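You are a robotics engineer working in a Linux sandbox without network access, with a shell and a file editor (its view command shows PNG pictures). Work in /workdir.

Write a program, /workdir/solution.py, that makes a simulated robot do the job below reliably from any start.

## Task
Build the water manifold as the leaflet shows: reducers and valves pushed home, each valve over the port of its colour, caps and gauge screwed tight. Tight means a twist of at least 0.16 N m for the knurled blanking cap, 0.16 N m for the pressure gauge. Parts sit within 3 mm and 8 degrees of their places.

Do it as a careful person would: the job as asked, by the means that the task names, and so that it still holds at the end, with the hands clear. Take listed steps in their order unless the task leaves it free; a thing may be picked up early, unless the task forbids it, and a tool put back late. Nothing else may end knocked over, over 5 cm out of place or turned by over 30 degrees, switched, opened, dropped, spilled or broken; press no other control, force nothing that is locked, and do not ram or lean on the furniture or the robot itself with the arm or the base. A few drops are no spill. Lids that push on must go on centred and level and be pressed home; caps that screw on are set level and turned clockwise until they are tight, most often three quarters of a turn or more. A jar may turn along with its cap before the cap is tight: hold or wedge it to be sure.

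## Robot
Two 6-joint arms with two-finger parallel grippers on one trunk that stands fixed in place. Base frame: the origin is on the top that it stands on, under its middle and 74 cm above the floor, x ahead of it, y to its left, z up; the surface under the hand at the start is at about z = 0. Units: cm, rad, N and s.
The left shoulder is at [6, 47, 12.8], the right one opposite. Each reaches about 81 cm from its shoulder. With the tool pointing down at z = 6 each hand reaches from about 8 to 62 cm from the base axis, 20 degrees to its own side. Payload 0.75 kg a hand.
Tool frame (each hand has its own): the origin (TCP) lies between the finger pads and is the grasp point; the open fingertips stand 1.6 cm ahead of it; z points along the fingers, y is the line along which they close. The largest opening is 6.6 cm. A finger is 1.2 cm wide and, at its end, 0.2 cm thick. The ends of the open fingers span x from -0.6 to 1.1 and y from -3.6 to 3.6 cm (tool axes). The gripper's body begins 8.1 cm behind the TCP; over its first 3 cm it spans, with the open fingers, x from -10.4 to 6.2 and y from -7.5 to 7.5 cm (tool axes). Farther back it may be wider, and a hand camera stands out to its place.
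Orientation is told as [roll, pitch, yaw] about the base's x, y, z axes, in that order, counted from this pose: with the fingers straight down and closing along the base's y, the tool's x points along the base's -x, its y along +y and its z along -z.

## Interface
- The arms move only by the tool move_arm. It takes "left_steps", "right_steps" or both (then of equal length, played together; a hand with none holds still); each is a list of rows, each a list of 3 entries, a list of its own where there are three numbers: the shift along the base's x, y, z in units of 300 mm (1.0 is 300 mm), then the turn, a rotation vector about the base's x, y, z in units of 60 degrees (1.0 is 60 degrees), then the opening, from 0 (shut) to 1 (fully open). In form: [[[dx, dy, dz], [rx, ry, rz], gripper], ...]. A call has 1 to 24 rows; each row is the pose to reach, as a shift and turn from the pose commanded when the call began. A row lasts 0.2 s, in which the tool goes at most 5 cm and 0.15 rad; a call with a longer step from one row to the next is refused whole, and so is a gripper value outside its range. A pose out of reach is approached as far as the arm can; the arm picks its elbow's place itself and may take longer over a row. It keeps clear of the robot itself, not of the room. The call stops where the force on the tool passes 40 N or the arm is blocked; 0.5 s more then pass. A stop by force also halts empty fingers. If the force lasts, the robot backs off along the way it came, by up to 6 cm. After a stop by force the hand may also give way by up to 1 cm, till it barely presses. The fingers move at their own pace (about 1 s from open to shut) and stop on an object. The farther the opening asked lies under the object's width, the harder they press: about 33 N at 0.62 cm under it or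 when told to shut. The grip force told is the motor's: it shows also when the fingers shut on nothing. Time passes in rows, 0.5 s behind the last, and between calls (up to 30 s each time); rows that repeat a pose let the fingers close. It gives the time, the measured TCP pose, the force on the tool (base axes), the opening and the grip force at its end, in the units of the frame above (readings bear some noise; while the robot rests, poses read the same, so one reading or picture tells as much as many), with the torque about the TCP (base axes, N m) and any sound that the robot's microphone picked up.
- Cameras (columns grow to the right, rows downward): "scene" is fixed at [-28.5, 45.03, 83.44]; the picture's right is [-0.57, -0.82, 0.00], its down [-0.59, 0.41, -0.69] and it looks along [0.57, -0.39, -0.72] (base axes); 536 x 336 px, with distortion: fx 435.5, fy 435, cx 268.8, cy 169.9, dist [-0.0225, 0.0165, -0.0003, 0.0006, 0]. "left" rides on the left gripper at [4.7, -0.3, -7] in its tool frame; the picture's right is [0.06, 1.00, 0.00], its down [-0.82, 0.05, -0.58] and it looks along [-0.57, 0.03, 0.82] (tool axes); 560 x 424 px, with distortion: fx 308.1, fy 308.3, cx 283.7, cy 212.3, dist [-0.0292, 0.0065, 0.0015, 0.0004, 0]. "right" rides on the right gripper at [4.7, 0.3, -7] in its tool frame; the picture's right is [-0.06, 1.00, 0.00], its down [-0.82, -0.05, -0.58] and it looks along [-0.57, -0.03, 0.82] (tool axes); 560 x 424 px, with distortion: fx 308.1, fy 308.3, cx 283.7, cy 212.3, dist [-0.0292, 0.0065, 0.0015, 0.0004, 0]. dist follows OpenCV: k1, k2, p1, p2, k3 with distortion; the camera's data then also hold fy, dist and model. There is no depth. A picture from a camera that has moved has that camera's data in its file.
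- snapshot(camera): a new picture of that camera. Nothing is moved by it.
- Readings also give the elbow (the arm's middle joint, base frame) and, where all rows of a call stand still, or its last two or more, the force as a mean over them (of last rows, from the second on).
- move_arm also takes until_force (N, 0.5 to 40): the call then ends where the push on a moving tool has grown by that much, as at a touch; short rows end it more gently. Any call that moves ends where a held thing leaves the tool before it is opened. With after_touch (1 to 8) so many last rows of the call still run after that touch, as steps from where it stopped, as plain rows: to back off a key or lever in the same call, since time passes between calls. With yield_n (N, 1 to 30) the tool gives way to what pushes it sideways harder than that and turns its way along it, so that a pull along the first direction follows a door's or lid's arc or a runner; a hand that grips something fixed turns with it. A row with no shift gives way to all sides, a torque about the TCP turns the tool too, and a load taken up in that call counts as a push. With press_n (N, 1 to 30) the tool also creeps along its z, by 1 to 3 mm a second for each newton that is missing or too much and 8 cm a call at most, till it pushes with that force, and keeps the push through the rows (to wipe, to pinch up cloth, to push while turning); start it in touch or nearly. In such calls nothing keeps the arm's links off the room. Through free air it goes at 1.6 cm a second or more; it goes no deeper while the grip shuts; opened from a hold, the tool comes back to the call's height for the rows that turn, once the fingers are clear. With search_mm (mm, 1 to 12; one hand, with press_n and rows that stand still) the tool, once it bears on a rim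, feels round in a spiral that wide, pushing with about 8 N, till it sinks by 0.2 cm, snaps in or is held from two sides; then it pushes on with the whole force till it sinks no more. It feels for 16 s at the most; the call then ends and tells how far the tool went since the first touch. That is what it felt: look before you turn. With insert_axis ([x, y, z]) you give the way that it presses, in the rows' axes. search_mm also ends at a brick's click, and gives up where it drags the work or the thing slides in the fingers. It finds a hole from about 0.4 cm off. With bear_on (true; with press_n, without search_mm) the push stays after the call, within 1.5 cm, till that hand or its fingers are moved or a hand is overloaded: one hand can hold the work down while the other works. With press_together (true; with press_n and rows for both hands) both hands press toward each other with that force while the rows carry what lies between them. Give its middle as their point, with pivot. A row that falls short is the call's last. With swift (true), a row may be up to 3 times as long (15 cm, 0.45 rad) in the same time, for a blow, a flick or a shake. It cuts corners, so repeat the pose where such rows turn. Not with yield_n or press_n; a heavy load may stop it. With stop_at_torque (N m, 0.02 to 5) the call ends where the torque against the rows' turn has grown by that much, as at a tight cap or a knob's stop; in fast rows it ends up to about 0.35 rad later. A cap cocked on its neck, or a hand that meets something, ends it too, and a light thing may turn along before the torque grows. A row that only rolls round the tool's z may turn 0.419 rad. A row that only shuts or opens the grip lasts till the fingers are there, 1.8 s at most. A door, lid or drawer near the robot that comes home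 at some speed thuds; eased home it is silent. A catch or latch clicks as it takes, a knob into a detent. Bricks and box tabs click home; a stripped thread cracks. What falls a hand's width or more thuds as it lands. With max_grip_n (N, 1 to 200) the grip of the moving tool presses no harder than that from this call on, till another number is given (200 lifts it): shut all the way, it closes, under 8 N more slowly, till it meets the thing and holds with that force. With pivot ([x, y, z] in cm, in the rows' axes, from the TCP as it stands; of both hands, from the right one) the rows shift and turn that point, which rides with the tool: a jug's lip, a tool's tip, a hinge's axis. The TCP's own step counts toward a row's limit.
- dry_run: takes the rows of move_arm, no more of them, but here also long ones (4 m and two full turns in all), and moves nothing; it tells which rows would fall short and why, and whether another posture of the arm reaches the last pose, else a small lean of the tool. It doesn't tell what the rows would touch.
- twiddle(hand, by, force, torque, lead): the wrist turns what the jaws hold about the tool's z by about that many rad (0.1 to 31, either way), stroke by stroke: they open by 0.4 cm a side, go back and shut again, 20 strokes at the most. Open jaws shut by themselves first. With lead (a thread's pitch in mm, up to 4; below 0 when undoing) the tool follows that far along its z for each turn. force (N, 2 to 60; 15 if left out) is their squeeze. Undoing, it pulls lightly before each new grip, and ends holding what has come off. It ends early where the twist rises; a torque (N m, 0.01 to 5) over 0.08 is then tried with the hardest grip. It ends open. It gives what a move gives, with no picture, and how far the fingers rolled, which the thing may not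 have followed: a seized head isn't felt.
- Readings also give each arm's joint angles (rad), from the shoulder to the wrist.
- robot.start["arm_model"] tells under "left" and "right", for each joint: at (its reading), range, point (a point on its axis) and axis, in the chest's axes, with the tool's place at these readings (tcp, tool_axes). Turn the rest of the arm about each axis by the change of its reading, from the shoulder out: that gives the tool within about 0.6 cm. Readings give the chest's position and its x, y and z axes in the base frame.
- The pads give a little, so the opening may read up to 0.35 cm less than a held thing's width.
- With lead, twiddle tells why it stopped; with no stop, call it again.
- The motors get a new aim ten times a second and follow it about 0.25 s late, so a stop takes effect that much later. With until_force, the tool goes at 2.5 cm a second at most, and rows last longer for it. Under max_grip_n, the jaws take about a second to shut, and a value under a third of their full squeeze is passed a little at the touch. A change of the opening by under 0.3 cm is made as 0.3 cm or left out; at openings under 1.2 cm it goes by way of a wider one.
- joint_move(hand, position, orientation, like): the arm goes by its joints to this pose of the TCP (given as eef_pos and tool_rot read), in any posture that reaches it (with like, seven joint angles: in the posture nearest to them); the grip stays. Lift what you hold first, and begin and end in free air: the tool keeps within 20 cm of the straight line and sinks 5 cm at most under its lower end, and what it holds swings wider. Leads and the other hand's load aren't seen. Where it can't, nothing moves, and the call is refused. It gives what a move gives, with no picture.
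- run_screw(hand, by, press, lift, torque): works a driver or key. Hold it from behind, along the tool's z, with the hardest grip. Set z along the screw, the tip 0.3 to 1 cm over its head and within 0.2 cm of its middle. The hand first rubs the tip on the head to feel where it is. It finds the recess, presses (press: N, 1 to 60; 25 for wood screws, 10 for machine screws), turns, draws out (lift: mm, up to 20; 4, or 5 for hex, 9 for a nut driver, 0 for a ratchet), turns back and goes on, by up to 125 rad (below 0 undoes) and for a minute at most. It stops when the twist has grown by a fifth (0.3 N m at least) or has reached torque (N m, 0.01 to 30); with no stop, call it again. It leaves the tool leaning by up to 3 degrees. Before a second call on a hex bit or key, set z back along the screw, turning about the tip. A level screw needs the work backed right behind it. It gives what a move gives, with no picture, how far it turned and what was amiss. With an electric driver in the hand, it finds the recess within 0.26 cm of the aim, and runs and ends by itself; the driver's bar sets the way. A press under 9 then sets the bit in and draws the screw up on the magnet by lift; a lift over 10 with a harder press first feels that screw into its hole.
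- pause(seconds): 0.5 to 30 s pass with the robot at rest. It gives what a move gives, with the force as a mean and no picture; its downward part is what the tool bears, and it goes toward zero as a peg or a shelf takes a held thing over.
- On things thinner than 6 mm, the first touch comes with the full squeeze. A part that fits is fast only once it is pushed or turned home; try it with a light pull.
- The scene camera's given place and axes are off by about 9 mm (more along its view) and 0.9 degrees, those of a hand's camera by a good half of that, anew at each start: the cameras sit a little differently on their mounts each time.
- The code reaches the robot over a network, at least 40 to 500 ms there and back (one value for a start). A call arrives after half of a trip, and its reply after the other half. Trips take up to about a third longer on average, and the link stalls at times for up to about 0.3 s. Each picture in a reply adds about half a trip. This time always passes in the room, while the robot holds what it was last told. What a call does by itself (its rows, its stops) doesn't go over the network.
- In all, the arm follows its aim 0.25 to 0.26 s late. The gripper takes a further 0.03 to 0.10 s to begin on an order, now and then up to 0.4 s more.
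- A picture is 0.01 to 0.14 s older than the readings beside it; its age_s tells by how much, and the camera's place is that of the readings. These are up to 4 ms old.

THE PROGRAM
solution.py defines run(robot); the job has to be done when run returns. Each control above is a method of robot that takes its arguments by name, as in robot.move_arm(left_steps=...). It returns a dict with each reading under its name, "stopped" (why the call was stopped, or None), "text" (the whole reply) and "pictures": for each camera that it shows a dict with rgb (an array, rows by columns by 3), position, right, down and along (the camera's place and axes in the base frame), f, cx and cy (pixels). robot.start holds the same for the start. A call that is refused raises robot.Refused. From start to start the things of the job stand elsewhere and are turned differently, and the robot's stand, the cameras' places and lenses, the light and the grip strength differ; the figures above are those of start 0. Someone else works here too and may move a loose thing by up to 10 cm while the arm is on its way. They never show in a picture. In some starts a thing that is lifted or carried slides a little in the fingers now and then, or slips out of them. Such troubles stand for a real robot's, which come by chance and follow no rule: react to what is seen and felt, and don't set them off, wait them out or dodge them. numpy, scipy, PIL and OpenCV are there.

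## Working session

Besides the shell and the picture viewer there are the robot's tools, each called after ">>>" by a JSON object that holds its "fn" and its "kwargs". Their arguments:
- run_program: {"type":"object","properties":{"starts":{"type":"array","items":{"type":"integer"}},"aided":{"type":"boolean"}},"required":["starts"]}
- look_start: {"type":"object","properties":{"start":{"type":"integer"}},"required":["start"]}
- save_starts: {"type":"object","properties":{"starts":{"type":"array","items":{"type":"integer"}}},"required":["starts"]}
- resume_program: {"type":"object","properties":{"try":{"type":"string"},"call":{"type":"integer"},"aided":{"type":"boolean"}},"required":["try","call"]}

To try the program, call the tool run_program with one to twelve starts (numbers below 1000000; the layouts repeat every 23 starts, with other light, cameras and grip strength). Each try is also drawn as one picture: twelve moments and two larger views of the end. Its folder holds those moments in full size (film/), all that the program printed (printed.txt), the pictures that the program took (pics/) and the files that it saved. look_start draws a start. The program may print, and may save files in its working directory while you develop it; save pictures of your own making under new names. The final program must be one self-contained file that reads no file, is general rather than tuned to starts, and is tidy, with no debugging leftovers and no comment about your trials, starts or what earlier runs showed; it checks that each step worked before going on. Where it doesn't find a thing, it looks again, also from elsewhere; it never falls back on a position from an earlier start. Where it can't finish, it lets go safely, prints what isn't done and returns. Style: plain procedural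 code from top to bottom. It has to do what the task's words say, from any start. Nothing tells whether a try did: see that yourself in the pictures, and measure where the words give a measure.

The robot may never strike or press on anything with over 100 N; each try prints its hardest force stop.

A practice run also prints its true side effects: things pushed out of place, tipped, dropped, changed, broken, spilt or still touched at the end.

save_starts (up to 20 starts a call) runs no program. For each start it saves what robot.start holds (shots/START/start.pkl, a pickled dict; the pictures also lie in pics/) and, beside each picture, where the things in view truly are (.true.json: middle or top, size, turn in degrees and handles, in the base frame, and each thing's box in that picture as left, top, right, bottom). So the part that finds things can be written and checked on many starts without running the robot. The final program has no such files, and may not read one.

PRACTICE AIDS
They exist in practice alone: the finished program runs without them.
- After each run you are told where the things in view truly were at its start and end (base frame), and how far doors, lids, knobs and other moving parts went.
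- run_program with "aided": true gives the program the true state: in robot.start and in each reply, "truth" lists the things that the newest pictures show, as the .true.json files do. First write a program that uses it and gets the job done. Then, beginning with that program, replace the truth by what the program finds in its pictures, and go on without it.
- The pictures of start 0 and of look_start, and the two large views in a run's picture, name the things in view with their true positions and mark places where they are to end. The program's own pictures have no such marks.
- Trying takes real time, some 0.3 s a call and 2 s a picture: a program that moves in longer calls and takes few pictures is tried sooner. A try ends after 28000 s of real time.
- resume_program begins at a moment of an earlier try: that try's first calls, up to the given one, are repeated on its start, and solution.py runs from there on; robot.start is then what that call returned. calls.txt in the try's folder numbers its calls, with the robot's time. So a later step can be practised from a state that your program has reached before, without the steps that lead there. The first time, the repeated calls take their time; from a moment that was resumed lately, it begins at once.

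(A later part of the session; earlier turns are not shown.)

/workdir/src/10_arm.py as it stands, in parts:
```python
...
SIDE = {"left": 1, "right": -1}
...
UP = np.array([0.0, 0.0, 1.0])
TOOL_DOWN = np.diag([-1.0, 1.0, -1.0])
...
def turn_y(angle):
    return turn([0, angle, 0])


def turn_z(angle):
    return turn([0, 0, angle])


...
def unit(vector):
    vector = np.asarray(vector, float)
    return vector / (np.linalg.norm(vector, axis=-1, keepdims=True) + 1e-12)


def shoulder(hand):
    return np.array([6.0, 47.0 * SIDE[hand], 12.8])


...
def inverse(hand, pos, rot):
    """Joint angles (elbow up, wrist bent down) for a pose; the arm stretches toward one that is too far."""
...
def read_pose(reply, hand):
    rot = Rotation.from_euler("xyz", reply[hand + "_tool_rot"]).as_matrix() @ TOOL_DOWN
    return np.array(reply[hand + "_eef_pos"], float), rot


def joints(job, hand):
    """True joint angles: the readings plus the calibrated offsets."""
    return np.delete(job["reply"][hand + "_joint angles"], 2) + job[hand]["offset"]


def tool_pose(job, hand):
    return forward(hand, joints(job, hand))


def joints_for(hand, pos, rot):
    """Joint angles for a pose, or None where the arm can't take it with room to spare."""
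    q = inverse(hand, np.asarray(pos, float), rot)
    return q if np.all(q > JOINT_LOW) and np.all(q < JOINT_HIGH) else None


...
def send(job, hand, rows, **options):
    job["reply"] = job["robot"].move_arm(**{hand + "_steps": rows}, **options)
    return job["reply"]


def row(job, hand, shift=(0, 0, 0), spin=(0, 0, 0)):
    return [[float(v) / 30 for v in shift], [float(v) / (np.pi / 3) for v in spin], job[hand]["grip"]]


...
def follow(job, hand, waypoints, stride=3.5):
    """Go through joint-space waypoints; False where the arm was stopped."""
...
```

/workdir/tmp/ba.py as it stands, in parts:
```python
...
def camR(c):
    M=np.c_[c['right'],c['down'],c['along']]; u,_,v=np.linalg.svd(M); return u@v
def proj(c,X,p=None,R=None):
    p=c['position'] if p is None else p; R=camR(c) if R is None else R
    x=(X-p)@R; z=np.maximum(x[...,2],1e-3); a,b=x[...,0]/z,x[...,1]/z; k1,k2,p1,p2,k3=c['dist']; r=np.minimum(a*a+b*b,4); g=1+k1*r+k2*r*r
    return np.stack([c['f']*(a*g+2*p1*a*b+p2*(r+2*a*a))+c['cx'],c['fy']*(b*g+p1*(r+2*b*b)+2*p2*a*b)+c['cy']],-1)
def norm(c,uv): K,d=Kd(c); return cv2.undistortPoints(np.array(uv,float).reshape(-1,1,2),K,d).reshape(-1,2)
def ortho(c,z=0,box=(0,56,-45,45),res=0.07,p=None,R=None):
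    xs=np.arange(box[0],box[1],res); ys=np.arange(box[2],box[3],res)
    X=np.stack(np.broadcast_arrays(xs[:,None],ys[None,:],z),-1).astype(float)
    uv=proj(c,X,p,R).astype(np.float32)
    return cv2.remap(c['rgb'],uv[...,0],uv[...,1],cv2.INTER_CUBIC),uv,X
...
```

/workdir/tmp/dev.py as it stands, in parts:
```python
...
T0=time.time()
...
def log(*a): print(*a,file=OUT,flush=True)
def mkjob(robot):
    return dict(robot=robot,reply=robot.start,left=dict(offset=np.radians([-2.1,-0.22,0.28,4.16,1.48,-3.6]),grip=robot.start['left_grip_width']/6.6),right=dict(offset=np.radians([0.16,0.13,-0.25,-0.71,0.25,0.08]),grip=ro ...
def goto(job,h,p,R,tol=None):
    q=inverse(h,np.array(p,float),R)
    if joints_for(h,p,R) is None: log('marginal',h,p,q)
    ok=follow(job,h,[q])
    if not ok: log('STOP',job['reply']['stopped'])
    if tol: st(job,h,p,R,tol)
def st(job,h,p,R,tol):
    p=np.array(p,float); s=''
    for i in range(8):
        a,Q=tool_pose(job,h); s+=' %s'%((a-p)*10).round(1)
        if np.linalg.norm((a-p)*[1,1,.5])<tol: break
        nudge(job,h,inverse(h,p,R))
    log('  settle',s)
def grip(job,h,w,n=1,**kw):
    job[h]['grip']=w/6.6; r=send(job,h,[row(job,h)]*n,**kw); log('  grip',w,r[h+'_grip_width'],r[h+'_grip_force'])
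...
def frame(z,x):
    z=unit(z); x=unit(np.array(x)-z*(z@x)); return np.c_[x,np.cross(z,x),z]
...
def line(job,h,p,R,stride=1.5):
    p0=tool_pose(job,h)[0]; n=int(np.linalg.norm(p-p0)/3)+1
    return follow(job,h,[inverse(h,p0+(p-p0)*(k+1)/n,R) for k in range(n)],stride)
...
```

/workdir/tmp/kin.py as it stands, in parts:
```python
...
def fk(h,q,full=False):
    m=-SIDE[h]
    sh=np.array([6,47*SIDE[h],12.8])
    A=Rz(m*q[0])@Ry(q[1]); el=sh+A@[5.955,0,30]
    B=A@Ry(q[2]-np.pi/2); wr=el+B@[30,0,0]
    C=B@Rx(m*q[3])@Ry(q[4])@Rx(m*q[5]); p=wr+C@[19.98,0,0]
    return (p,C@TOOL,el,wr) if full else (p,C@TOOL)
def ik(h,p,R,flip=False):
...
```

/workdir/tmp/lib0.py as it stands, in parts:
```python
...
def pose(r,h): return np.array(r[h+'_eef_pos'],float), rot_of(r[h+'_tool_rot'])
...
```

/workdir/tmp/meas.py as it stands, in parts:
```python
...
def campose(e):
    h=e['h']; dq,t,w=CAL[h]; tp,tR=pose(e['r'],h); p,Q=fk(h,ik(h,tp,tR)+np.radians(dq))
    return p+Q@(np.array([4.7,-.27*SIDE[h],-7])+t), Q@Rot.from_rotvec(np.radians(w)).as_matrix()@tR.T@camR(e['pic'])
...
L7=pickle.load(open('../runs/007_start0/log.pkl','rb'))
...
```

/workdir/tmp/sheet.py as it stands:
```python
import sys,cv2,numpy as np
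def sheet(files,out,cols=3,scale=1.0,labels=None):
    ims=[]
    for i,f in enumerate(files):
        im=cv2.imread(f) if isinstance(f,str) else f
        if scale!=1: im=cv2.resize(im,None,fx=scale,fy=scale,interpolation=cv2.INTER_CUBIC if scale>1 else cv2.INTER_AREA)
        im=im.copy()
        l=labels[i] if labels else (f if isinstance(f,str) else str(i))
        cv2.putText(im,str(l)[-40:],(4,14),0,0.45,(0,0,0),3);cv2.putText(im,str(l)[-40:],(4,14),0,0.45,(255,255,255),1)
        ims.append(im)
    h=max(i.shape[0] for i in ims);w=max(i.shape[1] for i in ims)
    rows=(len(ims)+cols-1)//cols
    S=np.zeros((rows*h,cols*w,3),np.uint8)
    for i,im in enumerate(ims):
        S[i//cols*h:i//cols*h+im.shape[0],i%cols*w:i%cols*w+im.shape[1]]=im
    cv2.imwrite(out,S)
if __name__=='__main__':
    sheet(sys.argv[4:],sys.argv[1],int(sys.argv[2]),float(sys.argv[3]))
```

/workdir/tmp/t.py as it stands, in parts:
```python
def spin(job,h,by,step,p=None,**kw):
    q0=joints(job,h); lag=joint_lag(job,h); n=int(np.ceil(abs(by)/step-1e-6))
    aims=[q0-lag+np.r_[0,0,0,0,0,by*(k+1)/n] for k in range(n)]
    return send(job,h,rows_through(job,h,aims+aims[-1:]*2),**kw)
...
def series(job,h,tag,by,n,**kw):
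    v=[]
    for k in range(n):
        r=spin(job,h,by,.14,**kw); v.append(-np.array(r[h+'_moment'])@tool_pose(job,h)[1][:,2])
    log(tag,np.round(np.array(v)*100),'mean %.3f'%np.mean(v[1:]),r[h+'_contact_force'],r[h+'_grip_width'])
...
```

```bash
cd /workdir
python3 - <<'E'
s=open('tmp/t.py').read()
s=s[:s.index('def run')]+'''
def rel(job,h,port):
    s=job['robot'].snapshot(camera=h); T={t['name'][:5]:t for t in s['truth'] if np.linalg.norm(np.array(t['centre'][:2])-port[:2])<2}
    log('      valve',T['blue ']['yaw'],T['blue ']['tilt'],T['blue ']['centre'][2],'red',T['coppe']['yaw'],'cap',T['knurl']['centre'],'rel',(T['knurl']['yaw']-T['blue ']['yaw'])%360,'tcp',tool_pose(job,h)[0],tool_pose(job,h)[1][:,2])
def regrip(job,h,port,R):
    grip(job,h,4.6,max_grip_n=200); p,Q=tool_pose(job,h); st(job,h,port+2.2*UP,frame(-UP,Q[:,0]),.3)
    spin(job,h,-2.8-joints(job,h)[5],.14*0+.14) if 0 else goto(job,h,port+2.2*UP,R)
    st(job,h,port+1.0*UP,R,.12); grip(job,h,0)
def run(robot):
    job=mkjob(robot); D=TOOL_DOWN; h='right'
    R=turn_z(np.radians(-140))@D; port=np.array([28,-8,16.0]); regrip(job,h,port,R); rel(job,h,port)
    series(job,h,'along',.14,5); rel(job,h,port)
    series(job,h,'loosen',-.28,6); rel(job,h,port) if 0 else None
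    series(job,h,'run',.14,5)
    send(job,h,[row(job,h)]*8,press_n=20); series(job,h,'run pressed',.14,5); rel(job,h,port)
    regrip(job,h,port,R)
    series(job,h,'along',.14,6); rel(job,h,port)
    spin(job,h,1.6,.4); rel(job,h,port)
    for k in range(3):
        send(job,h,[row(job,h,[.6,0,0])]*2); series(job,h,'side %d'%k,.14,5); rel(job,h,port)
    grip(job,h,4.8); st(job,h,port+3*UP,frame(-UP,tool_pose(job,h)[1][:,0]),.3); rel(job,h,port)
'''
s=s.replace("    spin(job,h,-2.8-joints(job,h)[5],.14*0+.14) if 0 else goto","    goto")
open('tmp/t.py','w').write(s)
E
cat src/10_arm.py tmp/dev.py tmp/t.py > solution.py
```

```text
(no output)
```

>>> {"fn": "resume_program", "kwargs": {"try": "019_start0", "call": 190, "aided": true}}

```text
start 0: the program ran to its end; ended at 400 s after 75 calls; force stops 0; side effects: none; picture: runs/021_start0/film.png
truly, at the start (base frame, cm): copper reducer middle [10.8, 10.4, 1.1], turned 46.0 degrees; blue valve middle [39.3, 0.8, 1.2], turned 13.0 degrees; knurled blanking cap middle [21.3, -1.5, 0.8], turned 160.0 degrees; copper reducer middle [32.4, 27.4, 1.1], turned -153.0 degrees; green valve middle [2.4, -22.9, 1.2], turned 8.0 degrees; knurled blanking cap middle [21.5, 30.0, 0.8], turned -108.0 degrees; copper reducer middle [49.5, 10.2, 1.1], turned -122.0 degrees; yellow valve middle [48.8, -2.5, 1.2], turned -7.0 degrees; knurled blanking cap middle [41.7, -6.2, 0.8], turned -88.0 degrees; copper reducer middle [44.0, 27.2, 1.1], turned 107.0 degrees; red valve middle [39.0, -46.9, 1.2], turned -20.0 degrees; knurled blanking cap middle [48.2, -13.7, 0.8], turned 163.0 degrees; pressure gauge middle [14.2, -10.6, 1.6], turned -129.0 degrees; leaflet middle [65.9, 6.6, 13.3], turned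 -89.0 degrees
truly, at the end (base frame, cm): copper reducer middle [10.8, 10.4, 1.1], turned 46.0 degrees; blue valve middle [27.7, -8.6, 13.3], turned -28.0 degrees; knurled blanking cap middle [21.3, -1.5, 0.8], turned 160.0 degrees; copper reducer middle [28.0, -8.0, 8.7], turned 82.0 degrees; green valve middle [2.4, -22.9, 1.2], turned 8.0 degrees; knurled blanking cap middle [21.5, 30.0, 0.8], turned -108.0 degrees; copper reducer middle [49.5, 10.2, 1.1], turned -122.0 degrees; yellow valve middle [48.8, -2.5, 1.2], turned -7.0 degrees; knurled blanking cap middle [28.1, -7.9, 15.6], turned 106.0 degrees; copper reducer middle [44.0, 27.2, 1.1], turned 107.0 degrees; red valve middle [39.0, -46.9, 1.2], turned -20.0 degrees; knurled blanking cap middle [48.2, -13.7, 0.8], turned 163.0 degrees; pressure gauge middle [14.2, -10.6, 1.6], turned -129.0 degrees; leaflet middle [65.9, 6.6, 13.3], turned -89.0 degrees
```

```bash
cd /workdir; d=$(ls -d runs/* | tail -1); cat $d/out.txt | sed "s/{'stops so far[^}]*}//" | cut -c1-360
```

```text
  grip 4.6 4.62 0.1
  settle  [ -3.8   1.5 -15. ] [  6.1  -0.8 -10.8] [ 0.5  0.4 -2.5]
  settle  [-0.2 -0.8  9.8] [-0.5 -1.7 -1.1] [-1.   1.4  1.5] [-0.8  1.7  1.5] [ 0.  -0.5  0. ]
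  grip 0 3.12 33.1
      valve -105.0 1 13.2 red 82.0 cap [28.0, -8.1, 15.6] rel 146.0 tcp [27.97 -8.11 16.86] [-0. -0. -1.]
along [17. 13. 14. 13. 15.] mean 0.138 [1.7, 3.5, 4.0] 3.12
      valve -143.0 1 13.2 red 82.0 cap [27.9, -8.1, 15.6] rel 145.0 tcp [27.88 -8.08 16.89] [-0. -0. -1.]
loosen [-15. -14. -16. -18. -11. -11.] mean -0.140 [-1.0, -4.6, 0.3] 3.12
run [12. 12. 11. 19. 13.] mean 0.135 [-0.1, -2.5, 1.1] 3.12
run pressed [20. 18. 18. 18. 22.] mean 0.190 [0.9, -0.4, 21.8] 3.09
      valve -162.0 0 13.2 red 82.0 cap [28.0, -8.0, 15.6] rel 142.0 tcp [28.   -8.02 16.62] [ 0.05  0.01 -1.  ]
  grip 4.6 4.59 0.1
  settle  [  0.1  -0.1 -15.2] [ -5.7  -1.7 -23.7] [2.9 1.  1.7] [ 1.4 -0.7  0.3]
  settle  [-1.5  0.5 13.2] [0.4 0.2 0.2]
  grip 0 3.12 32.8
along [11. 17. 14. 16. 10. 19.] mean 0.153 [3.7, 5.1, 8.8] 3.12
      valve 150.0 1 13.2 red 82.0 cap [27.9, -8.0, 15.6] rel 143.0 tcp [28.04 -7.97 17.02] [ 0.01 -0.01 -1.  ]
      valve 59.0 1 13.2 red 82.0 cap [27.9, -7.9, 15.6] rel 143.0 tcp [27.92 -8.04 16.97] [ 0.01 -0.02 -1.  ]
side 0 [15. 15. 16. 15. 14.] mean 0.149 [-5.7, -8.7, 1.5] 3.12
      valve 19.0 2 13.3 red 82.0 cap [28.0, -7.9, 15.6] rel 143.0 tcp [27.9  -7.93 16.97] [ 0.01 -0.03 -1.  ]
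side 1 [18. 13. 17. 14. 16.] mean 0.150 [-11.5, -15.9, -0.2] 3.15
      valve -14.0 2 13.3 red 82.0 cap [28.1, -7.9, 15.6] rel 141.0 tcp [28.11 -7.84 16.86] [ 0.02 -0.05 -1.  ]
side 2 [ 7. 28. 29. 30. 31.] mean 0.295 [-15.0, -23.0, 1.6] 3.12
      valve -28.0 2 13.3 red 82.0 cap [28.2, -7.9, 15.6] rel 134.0 tcp [28.45 -8.09 16.92] [ 0.04 -0.09 -0.99]
  grip 4.8 4.83 0.1
  settle  [ 16.5  -1.2 -24.4] [-0.8  0.5 -0.8]
      valve -28.0 2 13.3 red 82.0 cap [28.1, -7.9, 15.6] rel 134.0 tcp [27.92 -7.95 18.92] [ 0. -0. -1.]
```

```bash
cd /workdir
cat > tmp/lay.py <<'E'
import pickle,sys,numpy as np,cv2
sys.path.insert(0,'tmp')
from ba import *
from sheet import sheet
ims=[]
for s in range(23):
    d=pickle.load(open(f'shots/{s}/start.pkl','rb'))
    print(s,d['left_eef_pos'],d['left_tool_rot'][2],d['right_eef_pos'],d['right_tool_rot'][2],d['chest position'])
    c=d['pictures']['scene']; im,_,_=ortho(c,7.3,(16,42,-30,36),.14); ims.append(im[::-1,::-1,::-1])
sheet(ims,'tmp/a.png',4,1)
E
python3 tmp/lay.py
```

```text
0 [40.55, 37.83, 24.15] -0.002 [28.69, -3.35, 23.98] 0.003 [0.01, 0.01, 12.8]
1 [27.8, 37.3, 36.01] 0.001 [39.53, -46.91, 20.33] 0.003 [0.02, 0.0, 12.81]
2 [27.98, 40.29, 32.43] 0.0 [39.53, -46.94, 20.3] 0.004 [-0.02, 0.01, 12.79]
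3 [32.23, 14.37, 27.65] -0.003 [33.14, -12.15, 24.02] 0.006 [-0.01, 0.02, 12.81]
4 [28.77, 35.67, 32.19] 0.0 [39.56, -46.94, 20.35] -0.002 [0.01, -0.0, 12.79]
5 [33.53, 40.29, 26.62] -0.001 [39.53, -46.91, 20.34] -0.001 [0.02, 0.01, 12.81]
6 [30.48, 28.65, 31.7] -0.002 [39.55, -46.93, 20.36] -0.002 [0.01, 0.02, 12.81]
7 [26.45, 32.45, 36.12] -0.002 [39.53, -47.0, 20.32] 0.004 [0.01, 0.01, 12.79]
8 [31.8, 48.24, 26.89] 0.0 [39.53, -46.96, 20.34] 0.0 [0.01, -0.01, 12.81]
9 [30.41, 36.84, 33.44] 0.0 [39.57, -47.03, 20.35] 0.004 [-0.02, 0.01, 12.78]
10 [37.36, 42.04, 27.96] -0.002 [39.55, -47.02, 20.37] 0.003 [-0.0, 0.0, 12.81]
11 [28.36, 21.12, 29.36] -0.003 [34.56, -6.92, 24.01] 0.005 [-0.0, -0.01, 12.79]
12 [27.82, 31.33, 33.28] -0.002 [28.86, -1.37, 23.97] 0.003 [0.0, -0.02, 12.8]
13 [31.13, 32.8, 33.56] -0.002 [39.59, -46.93, 20.37] 0.004 [0.01, 0.01, 12.81]
14 [34.05, 39.07, 31.52] 0.0 [39.56, -47.09, 20.33] 0.002 [0.0, -0.02, 12.79]
15 [39.95, 45.07, 29.32] 0.0 [39.53, -47.06, 20.33] 0.002 [-0.0, -0.02, 12.79]
16 [27.84, 35.24, 30.29] 0.0 [39.53, -46.97, 20.34] 0.005 [0.0, -0.0, 12.81]
17 [32.01, 43.59, 35.37] 0.0 [39.55, -46.92, 20.32] 0.004 [0.01, -0.01, 12.8]
18 [29.36, 19.75, 27.32] -0.004 [28.46, -4.92, 28.1] 0.005 [-0.0, 0.02, 12.8]
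19 [34.17, 8.61, 24.01] -0.007 [32.25, -14.28, 24.1] 0.005 [0.01, 0.01, 12.8]
20 [29.23, 29.91, 30.99] 0.0 [39.54, -47.08, 20.3] 0.002 [-0.01, -0.01, 12.79]
21 [27.65, 34.78, 27.71] 0.0 [39.54, -47.07, 20.37] 0.004 [0.0, 0.01, 12.79]
22 [26.46, 32.4, 37.02] -0.002 [39.54, -46.99, 20.34] 0.0 [0.01, 0.01, 12.81]
```

View /workdir/tmp/a.png

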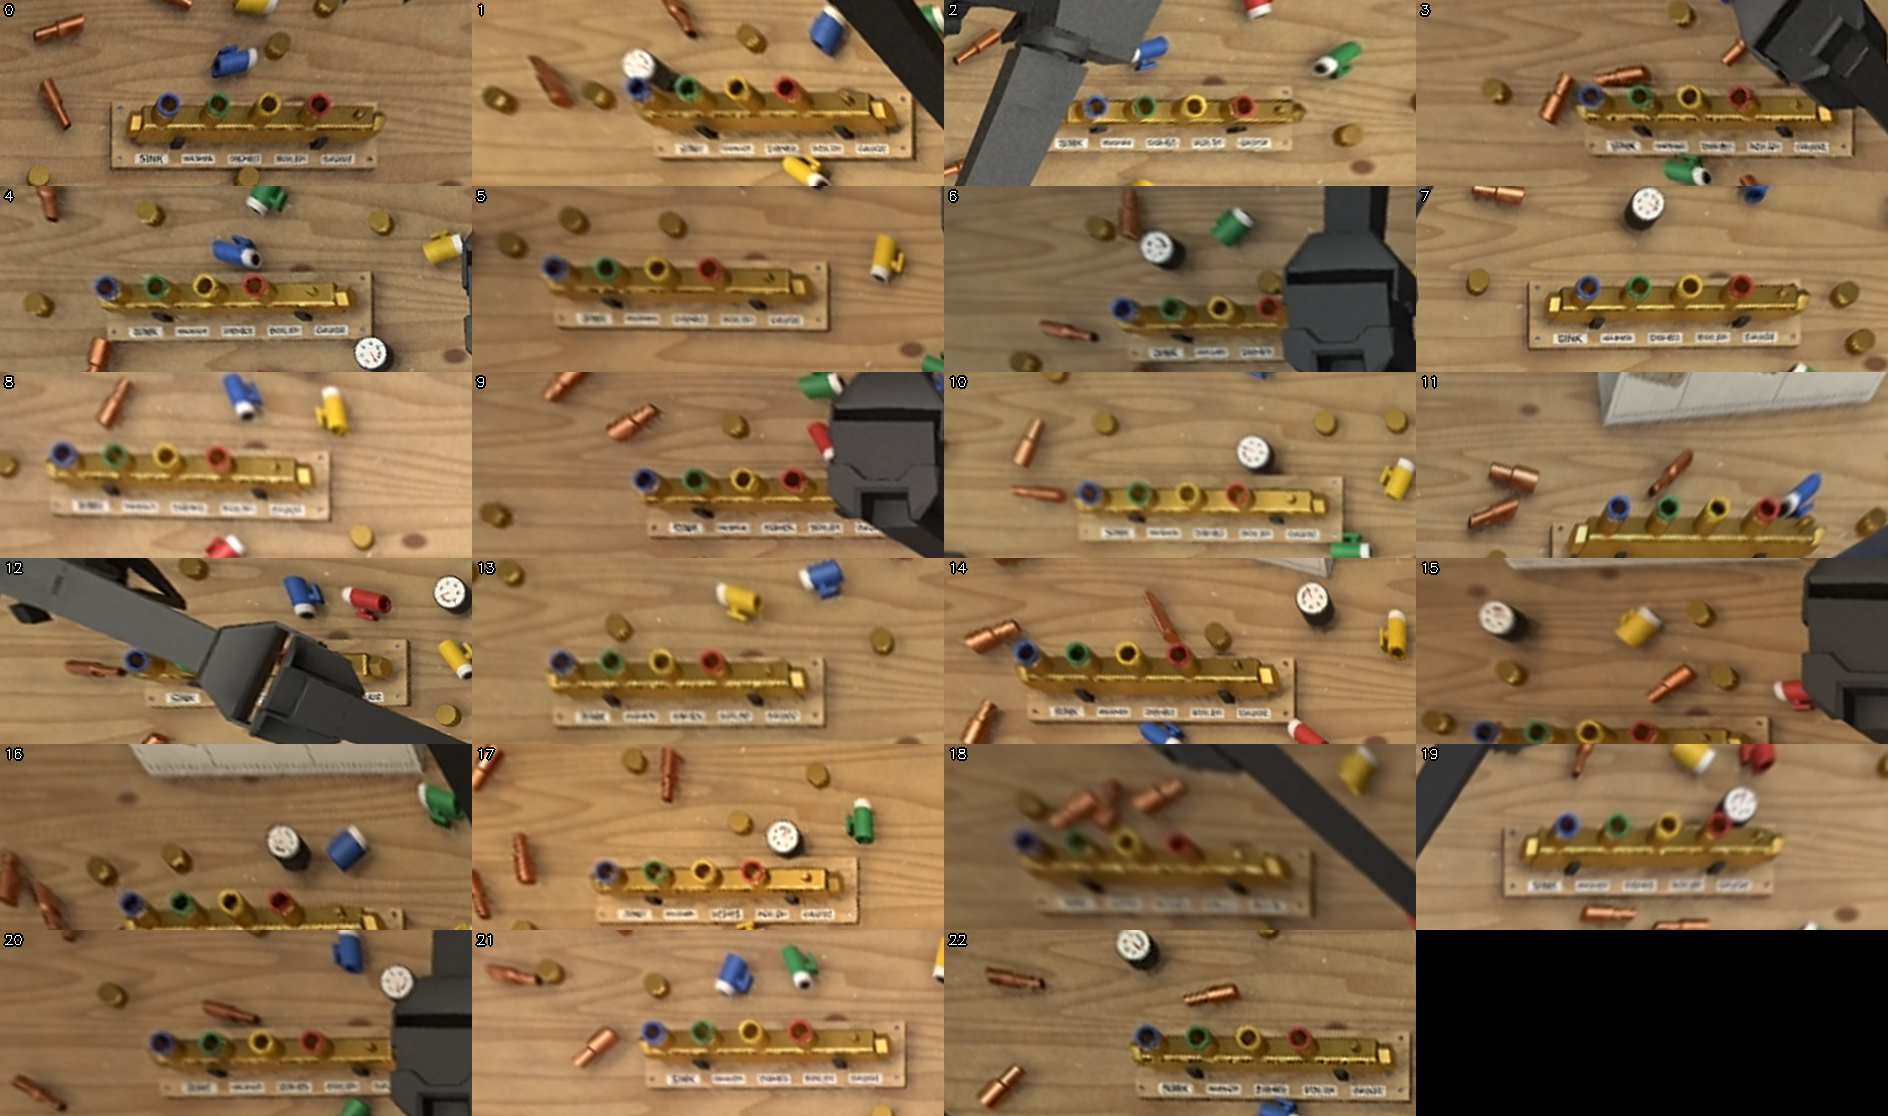

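```bash
cd /workdir; cat > tmp/lay2.py <<'E'
import json,glob,numpy as np
for s in range(23):
    T={}
    for f in glob.glob(f'shots/{s}/pics/*.true.json'):
        for t in json.load(open(f))['things']: T[(t['name'],tuple(t['centre']))]=t
    L=[t for t in T.values() if t['name']=='leaflet']; P=[t for t in T.values() if t['name']!='leaflet']
    near=sorted(P,key=lambda t:np.hypot(*t['centre'][:2]))[:2]
    print(s,len(P),[(t['centre'][:2],t['yaw']) for t in L],[(t['name'][:6],t['centre'][:2]) for t in near],'maxx',max(t['centre'][0] for t in P),'minx',min(t['centre'][0] for t in P))
E
python3 tmp/lay2.py; python3 tmp/sheet.py tmp/a.png 3 1.15 shots/{11,15,16,18,1,19}/pics/*scene.png
```

```text
0 13 [([65.9, 6.6], -89.0)] [('copper', [10.8, 10.4]), ('pressu', [14.2, -10.6])] maxx 49.5 minx 2.4
1 13 [] [('yellow', [20.4, -5.5]), ('copper', [7.4, 31.3])] maxx 68.0 minx 7.4
2 14 [] [('pressu', [8.1, -11.4]), ('yellow', [15.3, 3.0])] maxx 68.0 minx 8.1
3 13 [([65.7, 0.0], -93.0)] [('copper', [16.2, -7.2]), ('green ', [20.7, 3.1])] maxx 58.4 minx 6.1
4 13 [] [('red va', [16.1, 4.8]), ('pressu', [20.0, -12.0])] maxx 68.0 minx 9.9
5 14 [] [('red va', [12.7, 1.3]), ('pressu', [11.0, -12.8])] maxx 68.0 minx 5.3
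6 13 [([61.2, 12.7], -90.0)] [('copper', [17.4, 8.4]), ('copper', [18.6, 14.9])] maxx 68.0 minx 12.9
7 14 [] [('copper', [12.1, -0.7]), ('copper', [10.0, 9.6])] maxx 68.0 minx 7.5
8 14 [] [('copper', [6.6, 11.4]), ('green ', [11.3, -6.8])] maxx 68.0 minx 6.6
9 14 [([64.8, -11.6], -91.0)] [('pressu', [5.2, -12.5]), ('copper', [15.8, 10.4])] maxx 68.0 minx 5.2
10 14 [] [('red va', [2.3, -17.0]), ('green ', [17.3, -17.6])] maxx 63.0 minx 2.3
11 12 [([55.8, -14.4], -84.0)] [('pressu', [11.0, -1.8]), ('knurle', [10.7, 6.3])] maxx 38.5 minx 3.0
12 13 [([65.6, -1.0], -92.0)] [('copper', [15.6, 24.1]), ('knurle', [21.4, -22.1])] maxx 50.7 minx 6.2
13 14 [([63.5, 14.0], -92.0)] [('green ', [14.1, -6.6]), ('copper', [8.0, 14.2])] maxx 68.0 minx 5.2
14 14 [] [('green ', [14.9, 0.1]), ('knurle', [13.0, -15.9])] maxx 68.0 minx 5.2
15 14 [] [('copper', [6.4, 12.8]), ('blue v', [14.9, -17.6])] maxx 58.0 minx 5.8
16 14 [] [('red va', [-2.0, -11.8]), ('copper', [14.3, 6.4])] maxx 63.0 minx -2.0
17 14 [] [('yellow', [15.8, 0.4]), ('blue v', [9.2, -14.5])] maxx 63.0 minx 9.2
18 13 [([59.2, 14.4], -100.0)] [('green ', [11.0, -8.0]), ('knurle', [18.7, 6.9])] maxx 44.9 minx 11.0
19 13 [([63.3, -1.1], -89.0)] [('copper', [11.6, 0.6]), ('knurle', [12.8, -10.0])] maxx 45.8 minx 11.6
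20 13 [] [('knurle', [10.4, 4.9]), ('green ', [19.1, -9.8])] maxx 68.0 minx 10.4
21 14 [([64.2, -12.0], -90.0)] [('pressu', [8.8, -16.4]), ('knurle', [18.5, -17.6])] maxx 68.0 minx 8.8
22 13 [] [('knurle', [12.6, 0.0]), ('knurle', [5.7, 12.5])] maxx 63.0 minx 5.7
```

View /workdir/tmp/a.png

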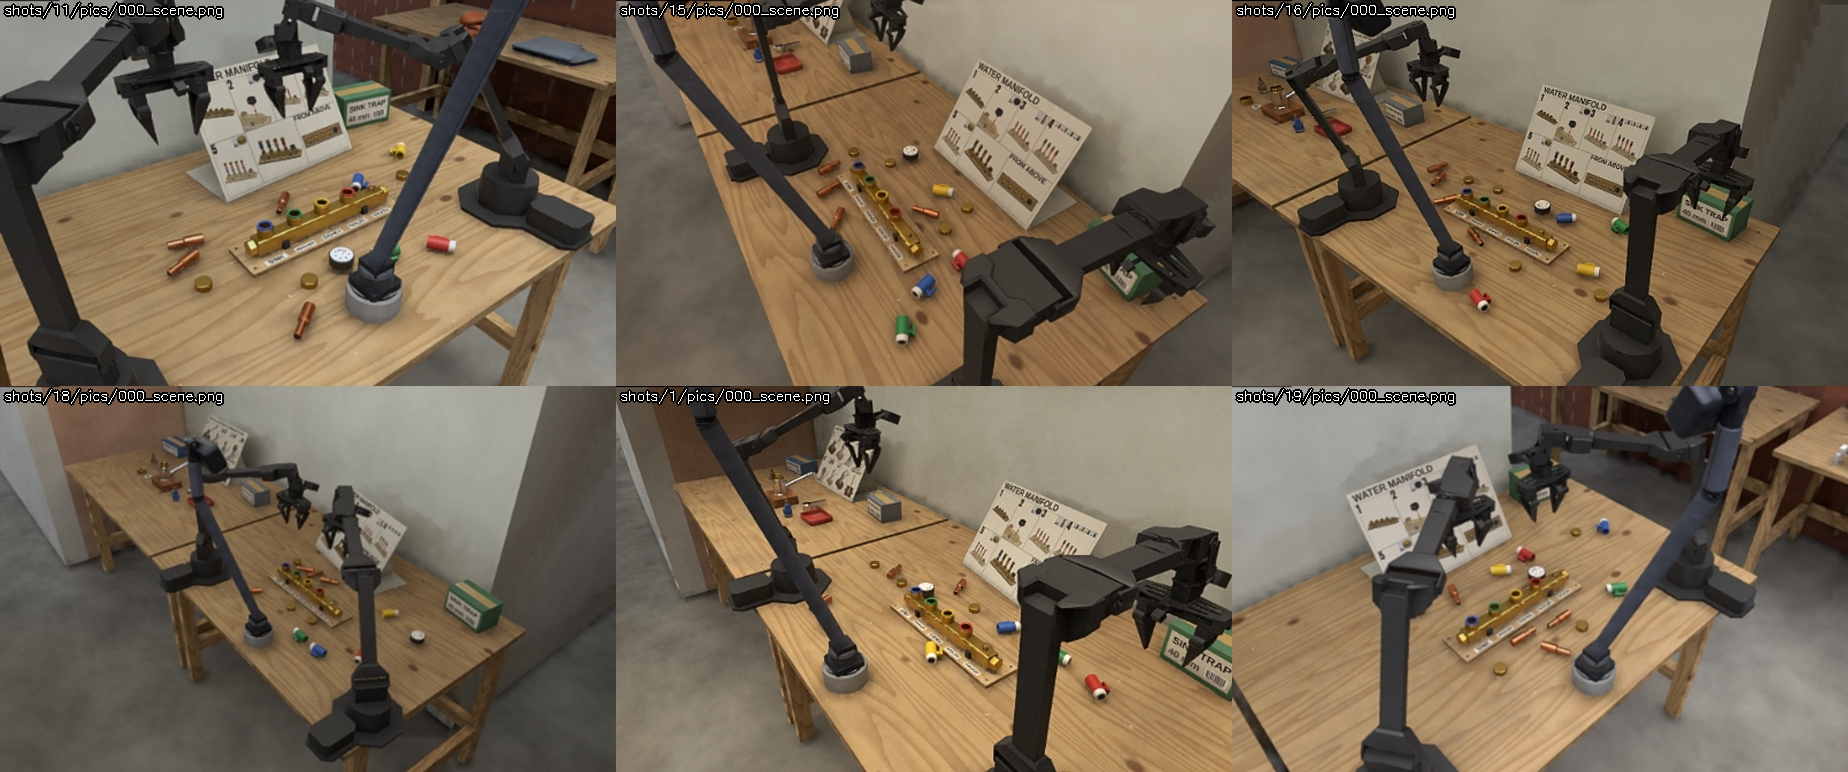

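```bash
cd /workdir
cat > tmp/g.py <<'E'
from meas import *
from sheet import sheet
ims=[]
for e in L7:
    if e['h']=='left' and np.array(e['r']['left_eef_pos'])[2]>15:
        c=e['pic']; p,R=campose(e); tp,tR=pose(e['r'],'right'); tp,tR=fk('right',ik('right',tp,tR)+np.radians([0.16,0.13,-0.25,-0.71,0.25,0.08]))
        v=tR.T@(p-tp); ax=0 if abs(v[1])>abs(v[0]) else 1
        a=np.arange(-14,14,.04); z=np.arange(-24,3,.04); X=np.zeros((len(z),len(a),3)); X[...,ax]=a[None]; X[...,2]=z[:,None]
        uv=proj(c,X@tR.T+tp,p,R).astype(np.float32); im=cv2.remap(c['rgb'],uv[...,0],uv[...,1],cv2.INTER_CUBIC); im=(255*(im/255.)**.6).astype(np.uint8)
        for k in range(-14,14,2): cv2.line(im,(int((k+14)/.04),0),(int((k+14)/.04),700),(0,255,255) if k==0 else (0,120,255),1)
        for k in range(-24,3,2): cv2.line(im,(0,int((k+24)/.04)),(700,int((k+24)/.04)),(0,255,255) if k==0 else (0,120,255),1)
        ims.append(im[:,:,::-1]); print(v,ax,e['r']['right_grip_width'])
sheet(ims,'a.png',4,.68)
E
cd tmp; python3 g.py
```

```text
[  0.029  30.664 -14.118] 0 6.6
[-30.605   0.426 -14.671] 1 6.6
[ 30.252   0.121 -15.567] 1 1.95
[  0.286  30.337 -15.194] 0 0.0
```

View /workdir/tmp/a.png

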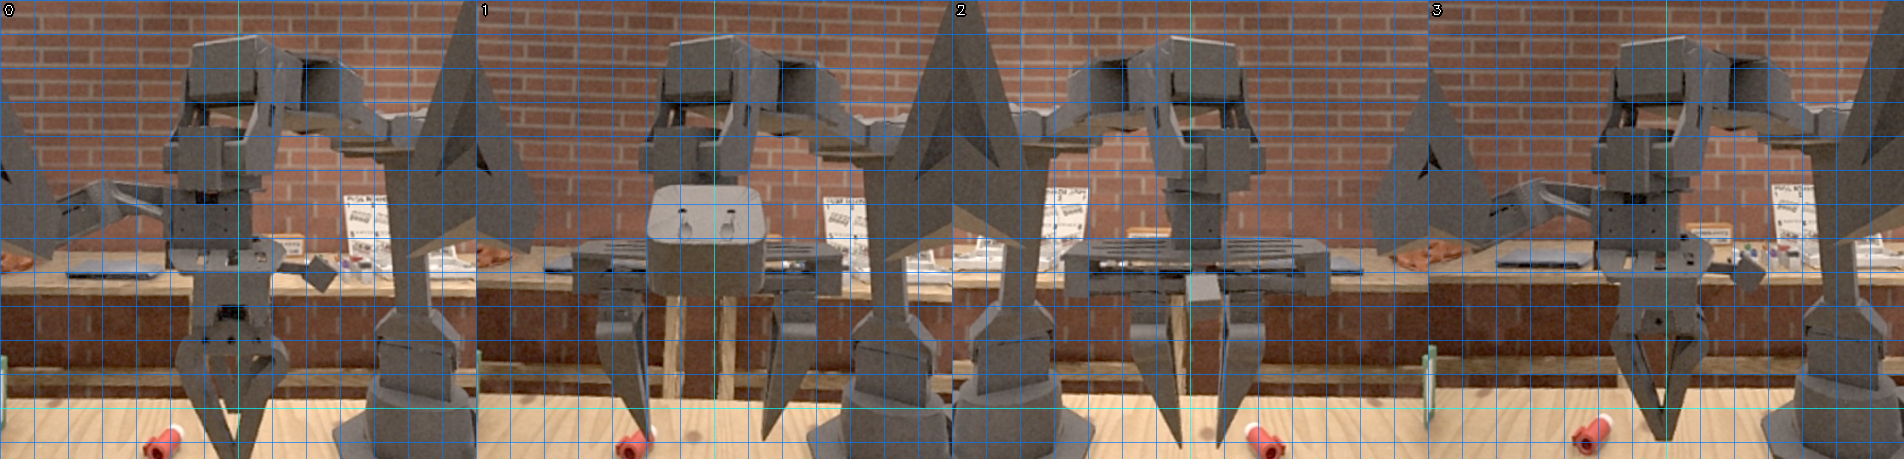

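```bash
cd /workdir
cat > tmp/views.py <<'E'
import sys,pickle; sys.path.insert(0,'/workdir/tmp')
exec(open('/workdir/src/10_arm.py').read())
from ba import proj,camR
np.set_printoptions(suppress=True,linewidth=200,precision=2)
d=pickle.load(open('/workdir/shots/0/start.pkl','rb')); c=d['pictures']['left']; tp,tR=read_pose(d,'left'); MP=tR.T@(c['position']-tp); MR=tR.T@camR(c)
M=np.ones((424,560),np.uint8); cv2.fillPoly(M,[np.array([(0,150),(200,120),(205,160),(110,424),(0,424)]),np.array([(560,160),(375,125),(370,160),(470,424),(560,424)])],0); M[:12]=0;M[-12:]=0;M[:,:12]=0;M[:,-12:]=0
xs,ys=np.arange(-6,61,2.),np.arange(-4,57,2.); G=np.stack(np.broadcast_arrays(xs[:,None],ys[None],1.),-1)
W=(np.linalg.norm(G[...,:2]-[6,47],axis=2)>11)&(np.linalg.norm(G[...,:2],axis=2)>6)&(np.linalg.norm(G[...,:2]-[6,47],axis=2)<68)
def pose(v): return np.array(v[:3],float),turn_z(np.radians(v[3]))@turn_y(np.radians(v[4]))@TOOL_DOWN
def sees(v,X,rng=50):
    p,R=pose(v); P=p+R@MP; uv=proj(c,X,P,R@MR).round().astype(int); ok=(uv>=0).all(-1)&(uv<[560,424]).all(-1); uv=np.clip(uv,0,[559,423]); r=np.linalg.norm(X-P,axis=-1)
    return ok&(M[uv[...,1],uv[...,0]]>0)&(r<rng)&((P[2]-X[...,2])/r>.62)
def feas(v):
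    q=joints_for('left',*pose(v)); return q is not None and q[2]>.7 and abs(q[5])<2.7 and q[4]<2.0 and q[4]>.5 and np.hypot(v[0],v[1])>19 and v[0]<45 and 21<=v[2]<=30 and v[1]>7 and abs(v[4])<=25 and np.hypot(v[0]-6,v[1]-47)>20
def score(V):
    n=sum(sees(v,G)*1 for v in V); s=(np.minimum(n,1)*W).sum()/W.sum()*3+(np.minimum(n,2)*W).sum()/W.sum()*.6
    for mx in (18,24,31):
        for my in (-10,0,10):
            X=np.array([[mx,my+y,7.3] for y in (14,7,0,-7)]+[[mx-3.8,my+y,1.2] for y in (14,7,0,-7,-14)])
            k=np.array([sees(v,X,56).mean() for v in V]); s+=np.sort(k)[::-1][:3].sum()/3/9
    return s
if __name__=='__main__':
    rng=np.random.default_rng(int(sys.argv[1]))
    V=np.array([[24,26,26,-90,0],[22,8,24,0,0],[30,10,22,-150,0],[42,30,26,0,10],[28,46,28,0,10],[18,24,28,-170,10]],float); best=score(V)
    for it in range(6000):
        U=V.copy(); k=rng.integers(len(V)); U[k]=(U[k]+rng.normal(size=5)*[3,3,2,15,6]*rng.choice([.5,1,3])).round()
        if not feas(U[k]): continue
        s=score(U)
        if s>=best-.002 or not feas(V[k]): V,best=U,s
    print(best,V.astype(int).tolist()); n=sum(sees(v,G)*1 for v in V)
    for v in V: print(inverse('left',*pose(v)))
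    print('\n'.join(''.join(str(a) if w else ' ' for a,w in zip(r[::-1],ww[::-1])) for r,ww in zip(n[::-1],W[::-1])))
E
python3 tmp/views.py 1 > tmp/v1.txt & python3 tmp/views.py 2 > tmp/v2.txt; wait; paste <(tail -n +8 tmp/v1.txt) <(tail -n +8 tmp/v2.txt); head -7 tmp/v1.txt tmp/v2.txt
```

```text
22222222211111011111111111     	22222222222221111101111111     
222222222222222211111111111    	222222222222222122121111111    
2222222222222233211122111111   	2222222222222222212222221111   
22222222222222332222222222221  	22222222222222223122222222211  
222222222222222222232222222111 	222222222222222222222222221111 
2222222222222223322222222211111	2222222222222222222222222111111
2222222222222223323222222211111	2222222222222232233222221111111
2222222222222322322222222112211	2222222222222221233332221111111
1222222222223222322222222122222	2222222222222221233333311111111
1222222222233222132222221222221	2222222222223212223333221111111
1222222222232222132222212222221	1222222222232212223333222211111
1222222222222221222222222222211	1233333322211222223332222222111
1222222222212211222222222222211	1133333333322122223332222222221
1122222222112212222222332223222	1133333333222222223444444433333
1122222223212112222223333333222	1123333332221222222334444444442
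1122222222221232222333333332222	1223333332332222222333444444432
1122222222221233333333333332222	1223333322333332222335444444432
2122222222322244444433333333333	2332222211243444443454444444332
2222222222322344444433333333333	2222222222355555554554444444332
2222222222222334444333333334443	2222222222455555555543344444332
2222222222234445555443333444444	2222222222455555565543333334443
2222222222223334444322233444444	2222222223555556655543333333332
111    112223333442323333333333	111    224444455545553333333332
0        1122222322223332333333	0        2233443222333333333322
          122222233222222222222	          223332222232222223322
          111223333222322222222	          333322222223222222211
          111222222222222222221	          333322222223222222211
           12222112222222211 11	           33322222222222222 11
          2222221122222221     	          2332222222222222     
          2222221112222221     	          2232222222222122     
          122221111222222      	          222222222222211      
0        11112211112222222     	0        11211222222222211     
000    1111111211111222222     	000    1111111122222222211     
0000111111111101111122222221 00	0001111111111111122222221111 00
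==> tmp/v1.txt <==
4.915592934030586 [[25, 17, 30, -116, 16], [28, 10, 25, -6, 14], [20, 17, 29, -71, 11], [30, 46, 27, -8, 20], [27, 43, 26, -15, 22], [15, 25, 30, -156, -15]]
[ 1.13  0.12  1.2  -0.24  1.99 -0.97]
[0.95 0.38 0.99 0.19 1.93 0.9 ]
[ 1.14  0.05  1.31 -0.02  1.97 -0.1 ]
[ 0.06 -0.17  1.66 -0.03  2.   -0.08]
[ 0.21 -0.23  1.77 -0.02  1.99 -0.06]
[ 0.97 -0.37  1.72  0.27  1.82 -1.69]

==> tmp/v2.txt <==
4.883055690333711 [[25, 19, 30, -119, 20], [25, 9, 25, -13, 18], [22, 8, 30, -212, 25], [29, 41, 25, -3, 21], [29, 48, 26, -13, 19], [20, 27, 27, -190, 25]]
[ 1.14  0.07  1.28 -0.31  1.98 -1.03]
[1.   0.4  0.97 0.24 1.99 0.85]
[ 1.32  0.01  1.39 -0.3   1.43 -2.39]
[ 0.21 -0.17  1.73  0.06  1.94  0.17]
[ 0.02 -0.22  1.74 -0.07  1.95 -0.23]
[ 1.27 -0.54  2.   -0.39  1.49 -2.05]
```

```bash
cd /workdir; df -h . | tail -1; cat > tmp/t.py <<'E'
VIEWS=[(30,44,26,-8,20),(40,28,25,-60,10),(27,9,25,-10,14),(20,16,21,-71,0),(25,18,30,-116,16),(22,9,28,160,20),(19,26,28,-175,15)]
def vpose(h,v):
    s=SIDE[h]; return np.array([v[0],s*v[1],v[2]],float),turn_z(np.radians(s*v[3]))@turn_y(np.radians(v[4]))@TOOL_DOWN
def run(robot):
    job=mkjob(robot); D=TOOL_DOWN; REC=[]; T={}
    for h in SIDE: job[h]['offset']=np.zeros(6)
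    def snap(h,tag):
        s=robot.snapshot(camera=h); c=dict(s['pictures'][h]); c['rgb']=cv2.imencode('.png',c['rgb'])[1]
        REC.append(dict(h=h,tag=tag,pic=c,r={k:v for k,v in job['reply'].items() if k.startswith(h) or k=='clock'},truth=s['truth']))
        for t in s['truth']:
            if tag=='survey': T[(t['name'],tuple(t['centre']))]=t
    for h in SIDE: goto(job,h,*vpose(h,VIEWS[0]))
    for h in SIDE:
        for v in VIEWS:
            if v is not VIEWS[0]: goto(job,h,*vpose(h,v))
            snap(h,'survey')
        goto(job,h,[22,34*SIDE[h],24],D)
    log('survey done',job['reply']['clock'],time.time()-T0)
    for h in SIDE:
        P=[t for t in T.values() if any(k in t['name'] for k in('valve','reducer','cap','gauge')) and (t['centre'][1]>0)==(h=='left') and abs(t['centre'][1])<58]
        for t in sorted(P,key=lambda t:t['centre'][0]):
            c=np.array(t['centre']); yaw=t['yaw']-(90 if 'valve' in t['name'] else 0); a=turn_z(np.radians(yaw))[:,0]
            out=unit((c-shoulder(h))*[1,1,0]); q=None
            if t['tilt']<45: a=-out
            for lean in (0,10,20,30):
              for sg in (1,-1):
                z=unit(-UP+np.tan(np.radians(lean))*out); R=frame(z,sg*a); p=np.r_[c[:2],2]-9.5*z
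                q=joints_for(h,p,R)
                if q is not None: break
              if q is not None: break
            if q is None: continue
            q0=joints(job,h); m=(q0+q)/2; m[1]-=.15
            if not follow(job,h,[m,q]): log('STOP',job['reply']['stopped'])
            snap(h,t['name'])
        goto(job,h,[22,34*SIDE[h],24],D)
    log('done',job['reply']['clock'],time.time()-T0)
    pickle.dump(REC,open('rec.pkl','wb'))
E
cat src/10_arm.py tmp/dev.py tmp/t.py > solution.py
```

```text
/dev/vda        252G  1.8G   80G   3% /
```

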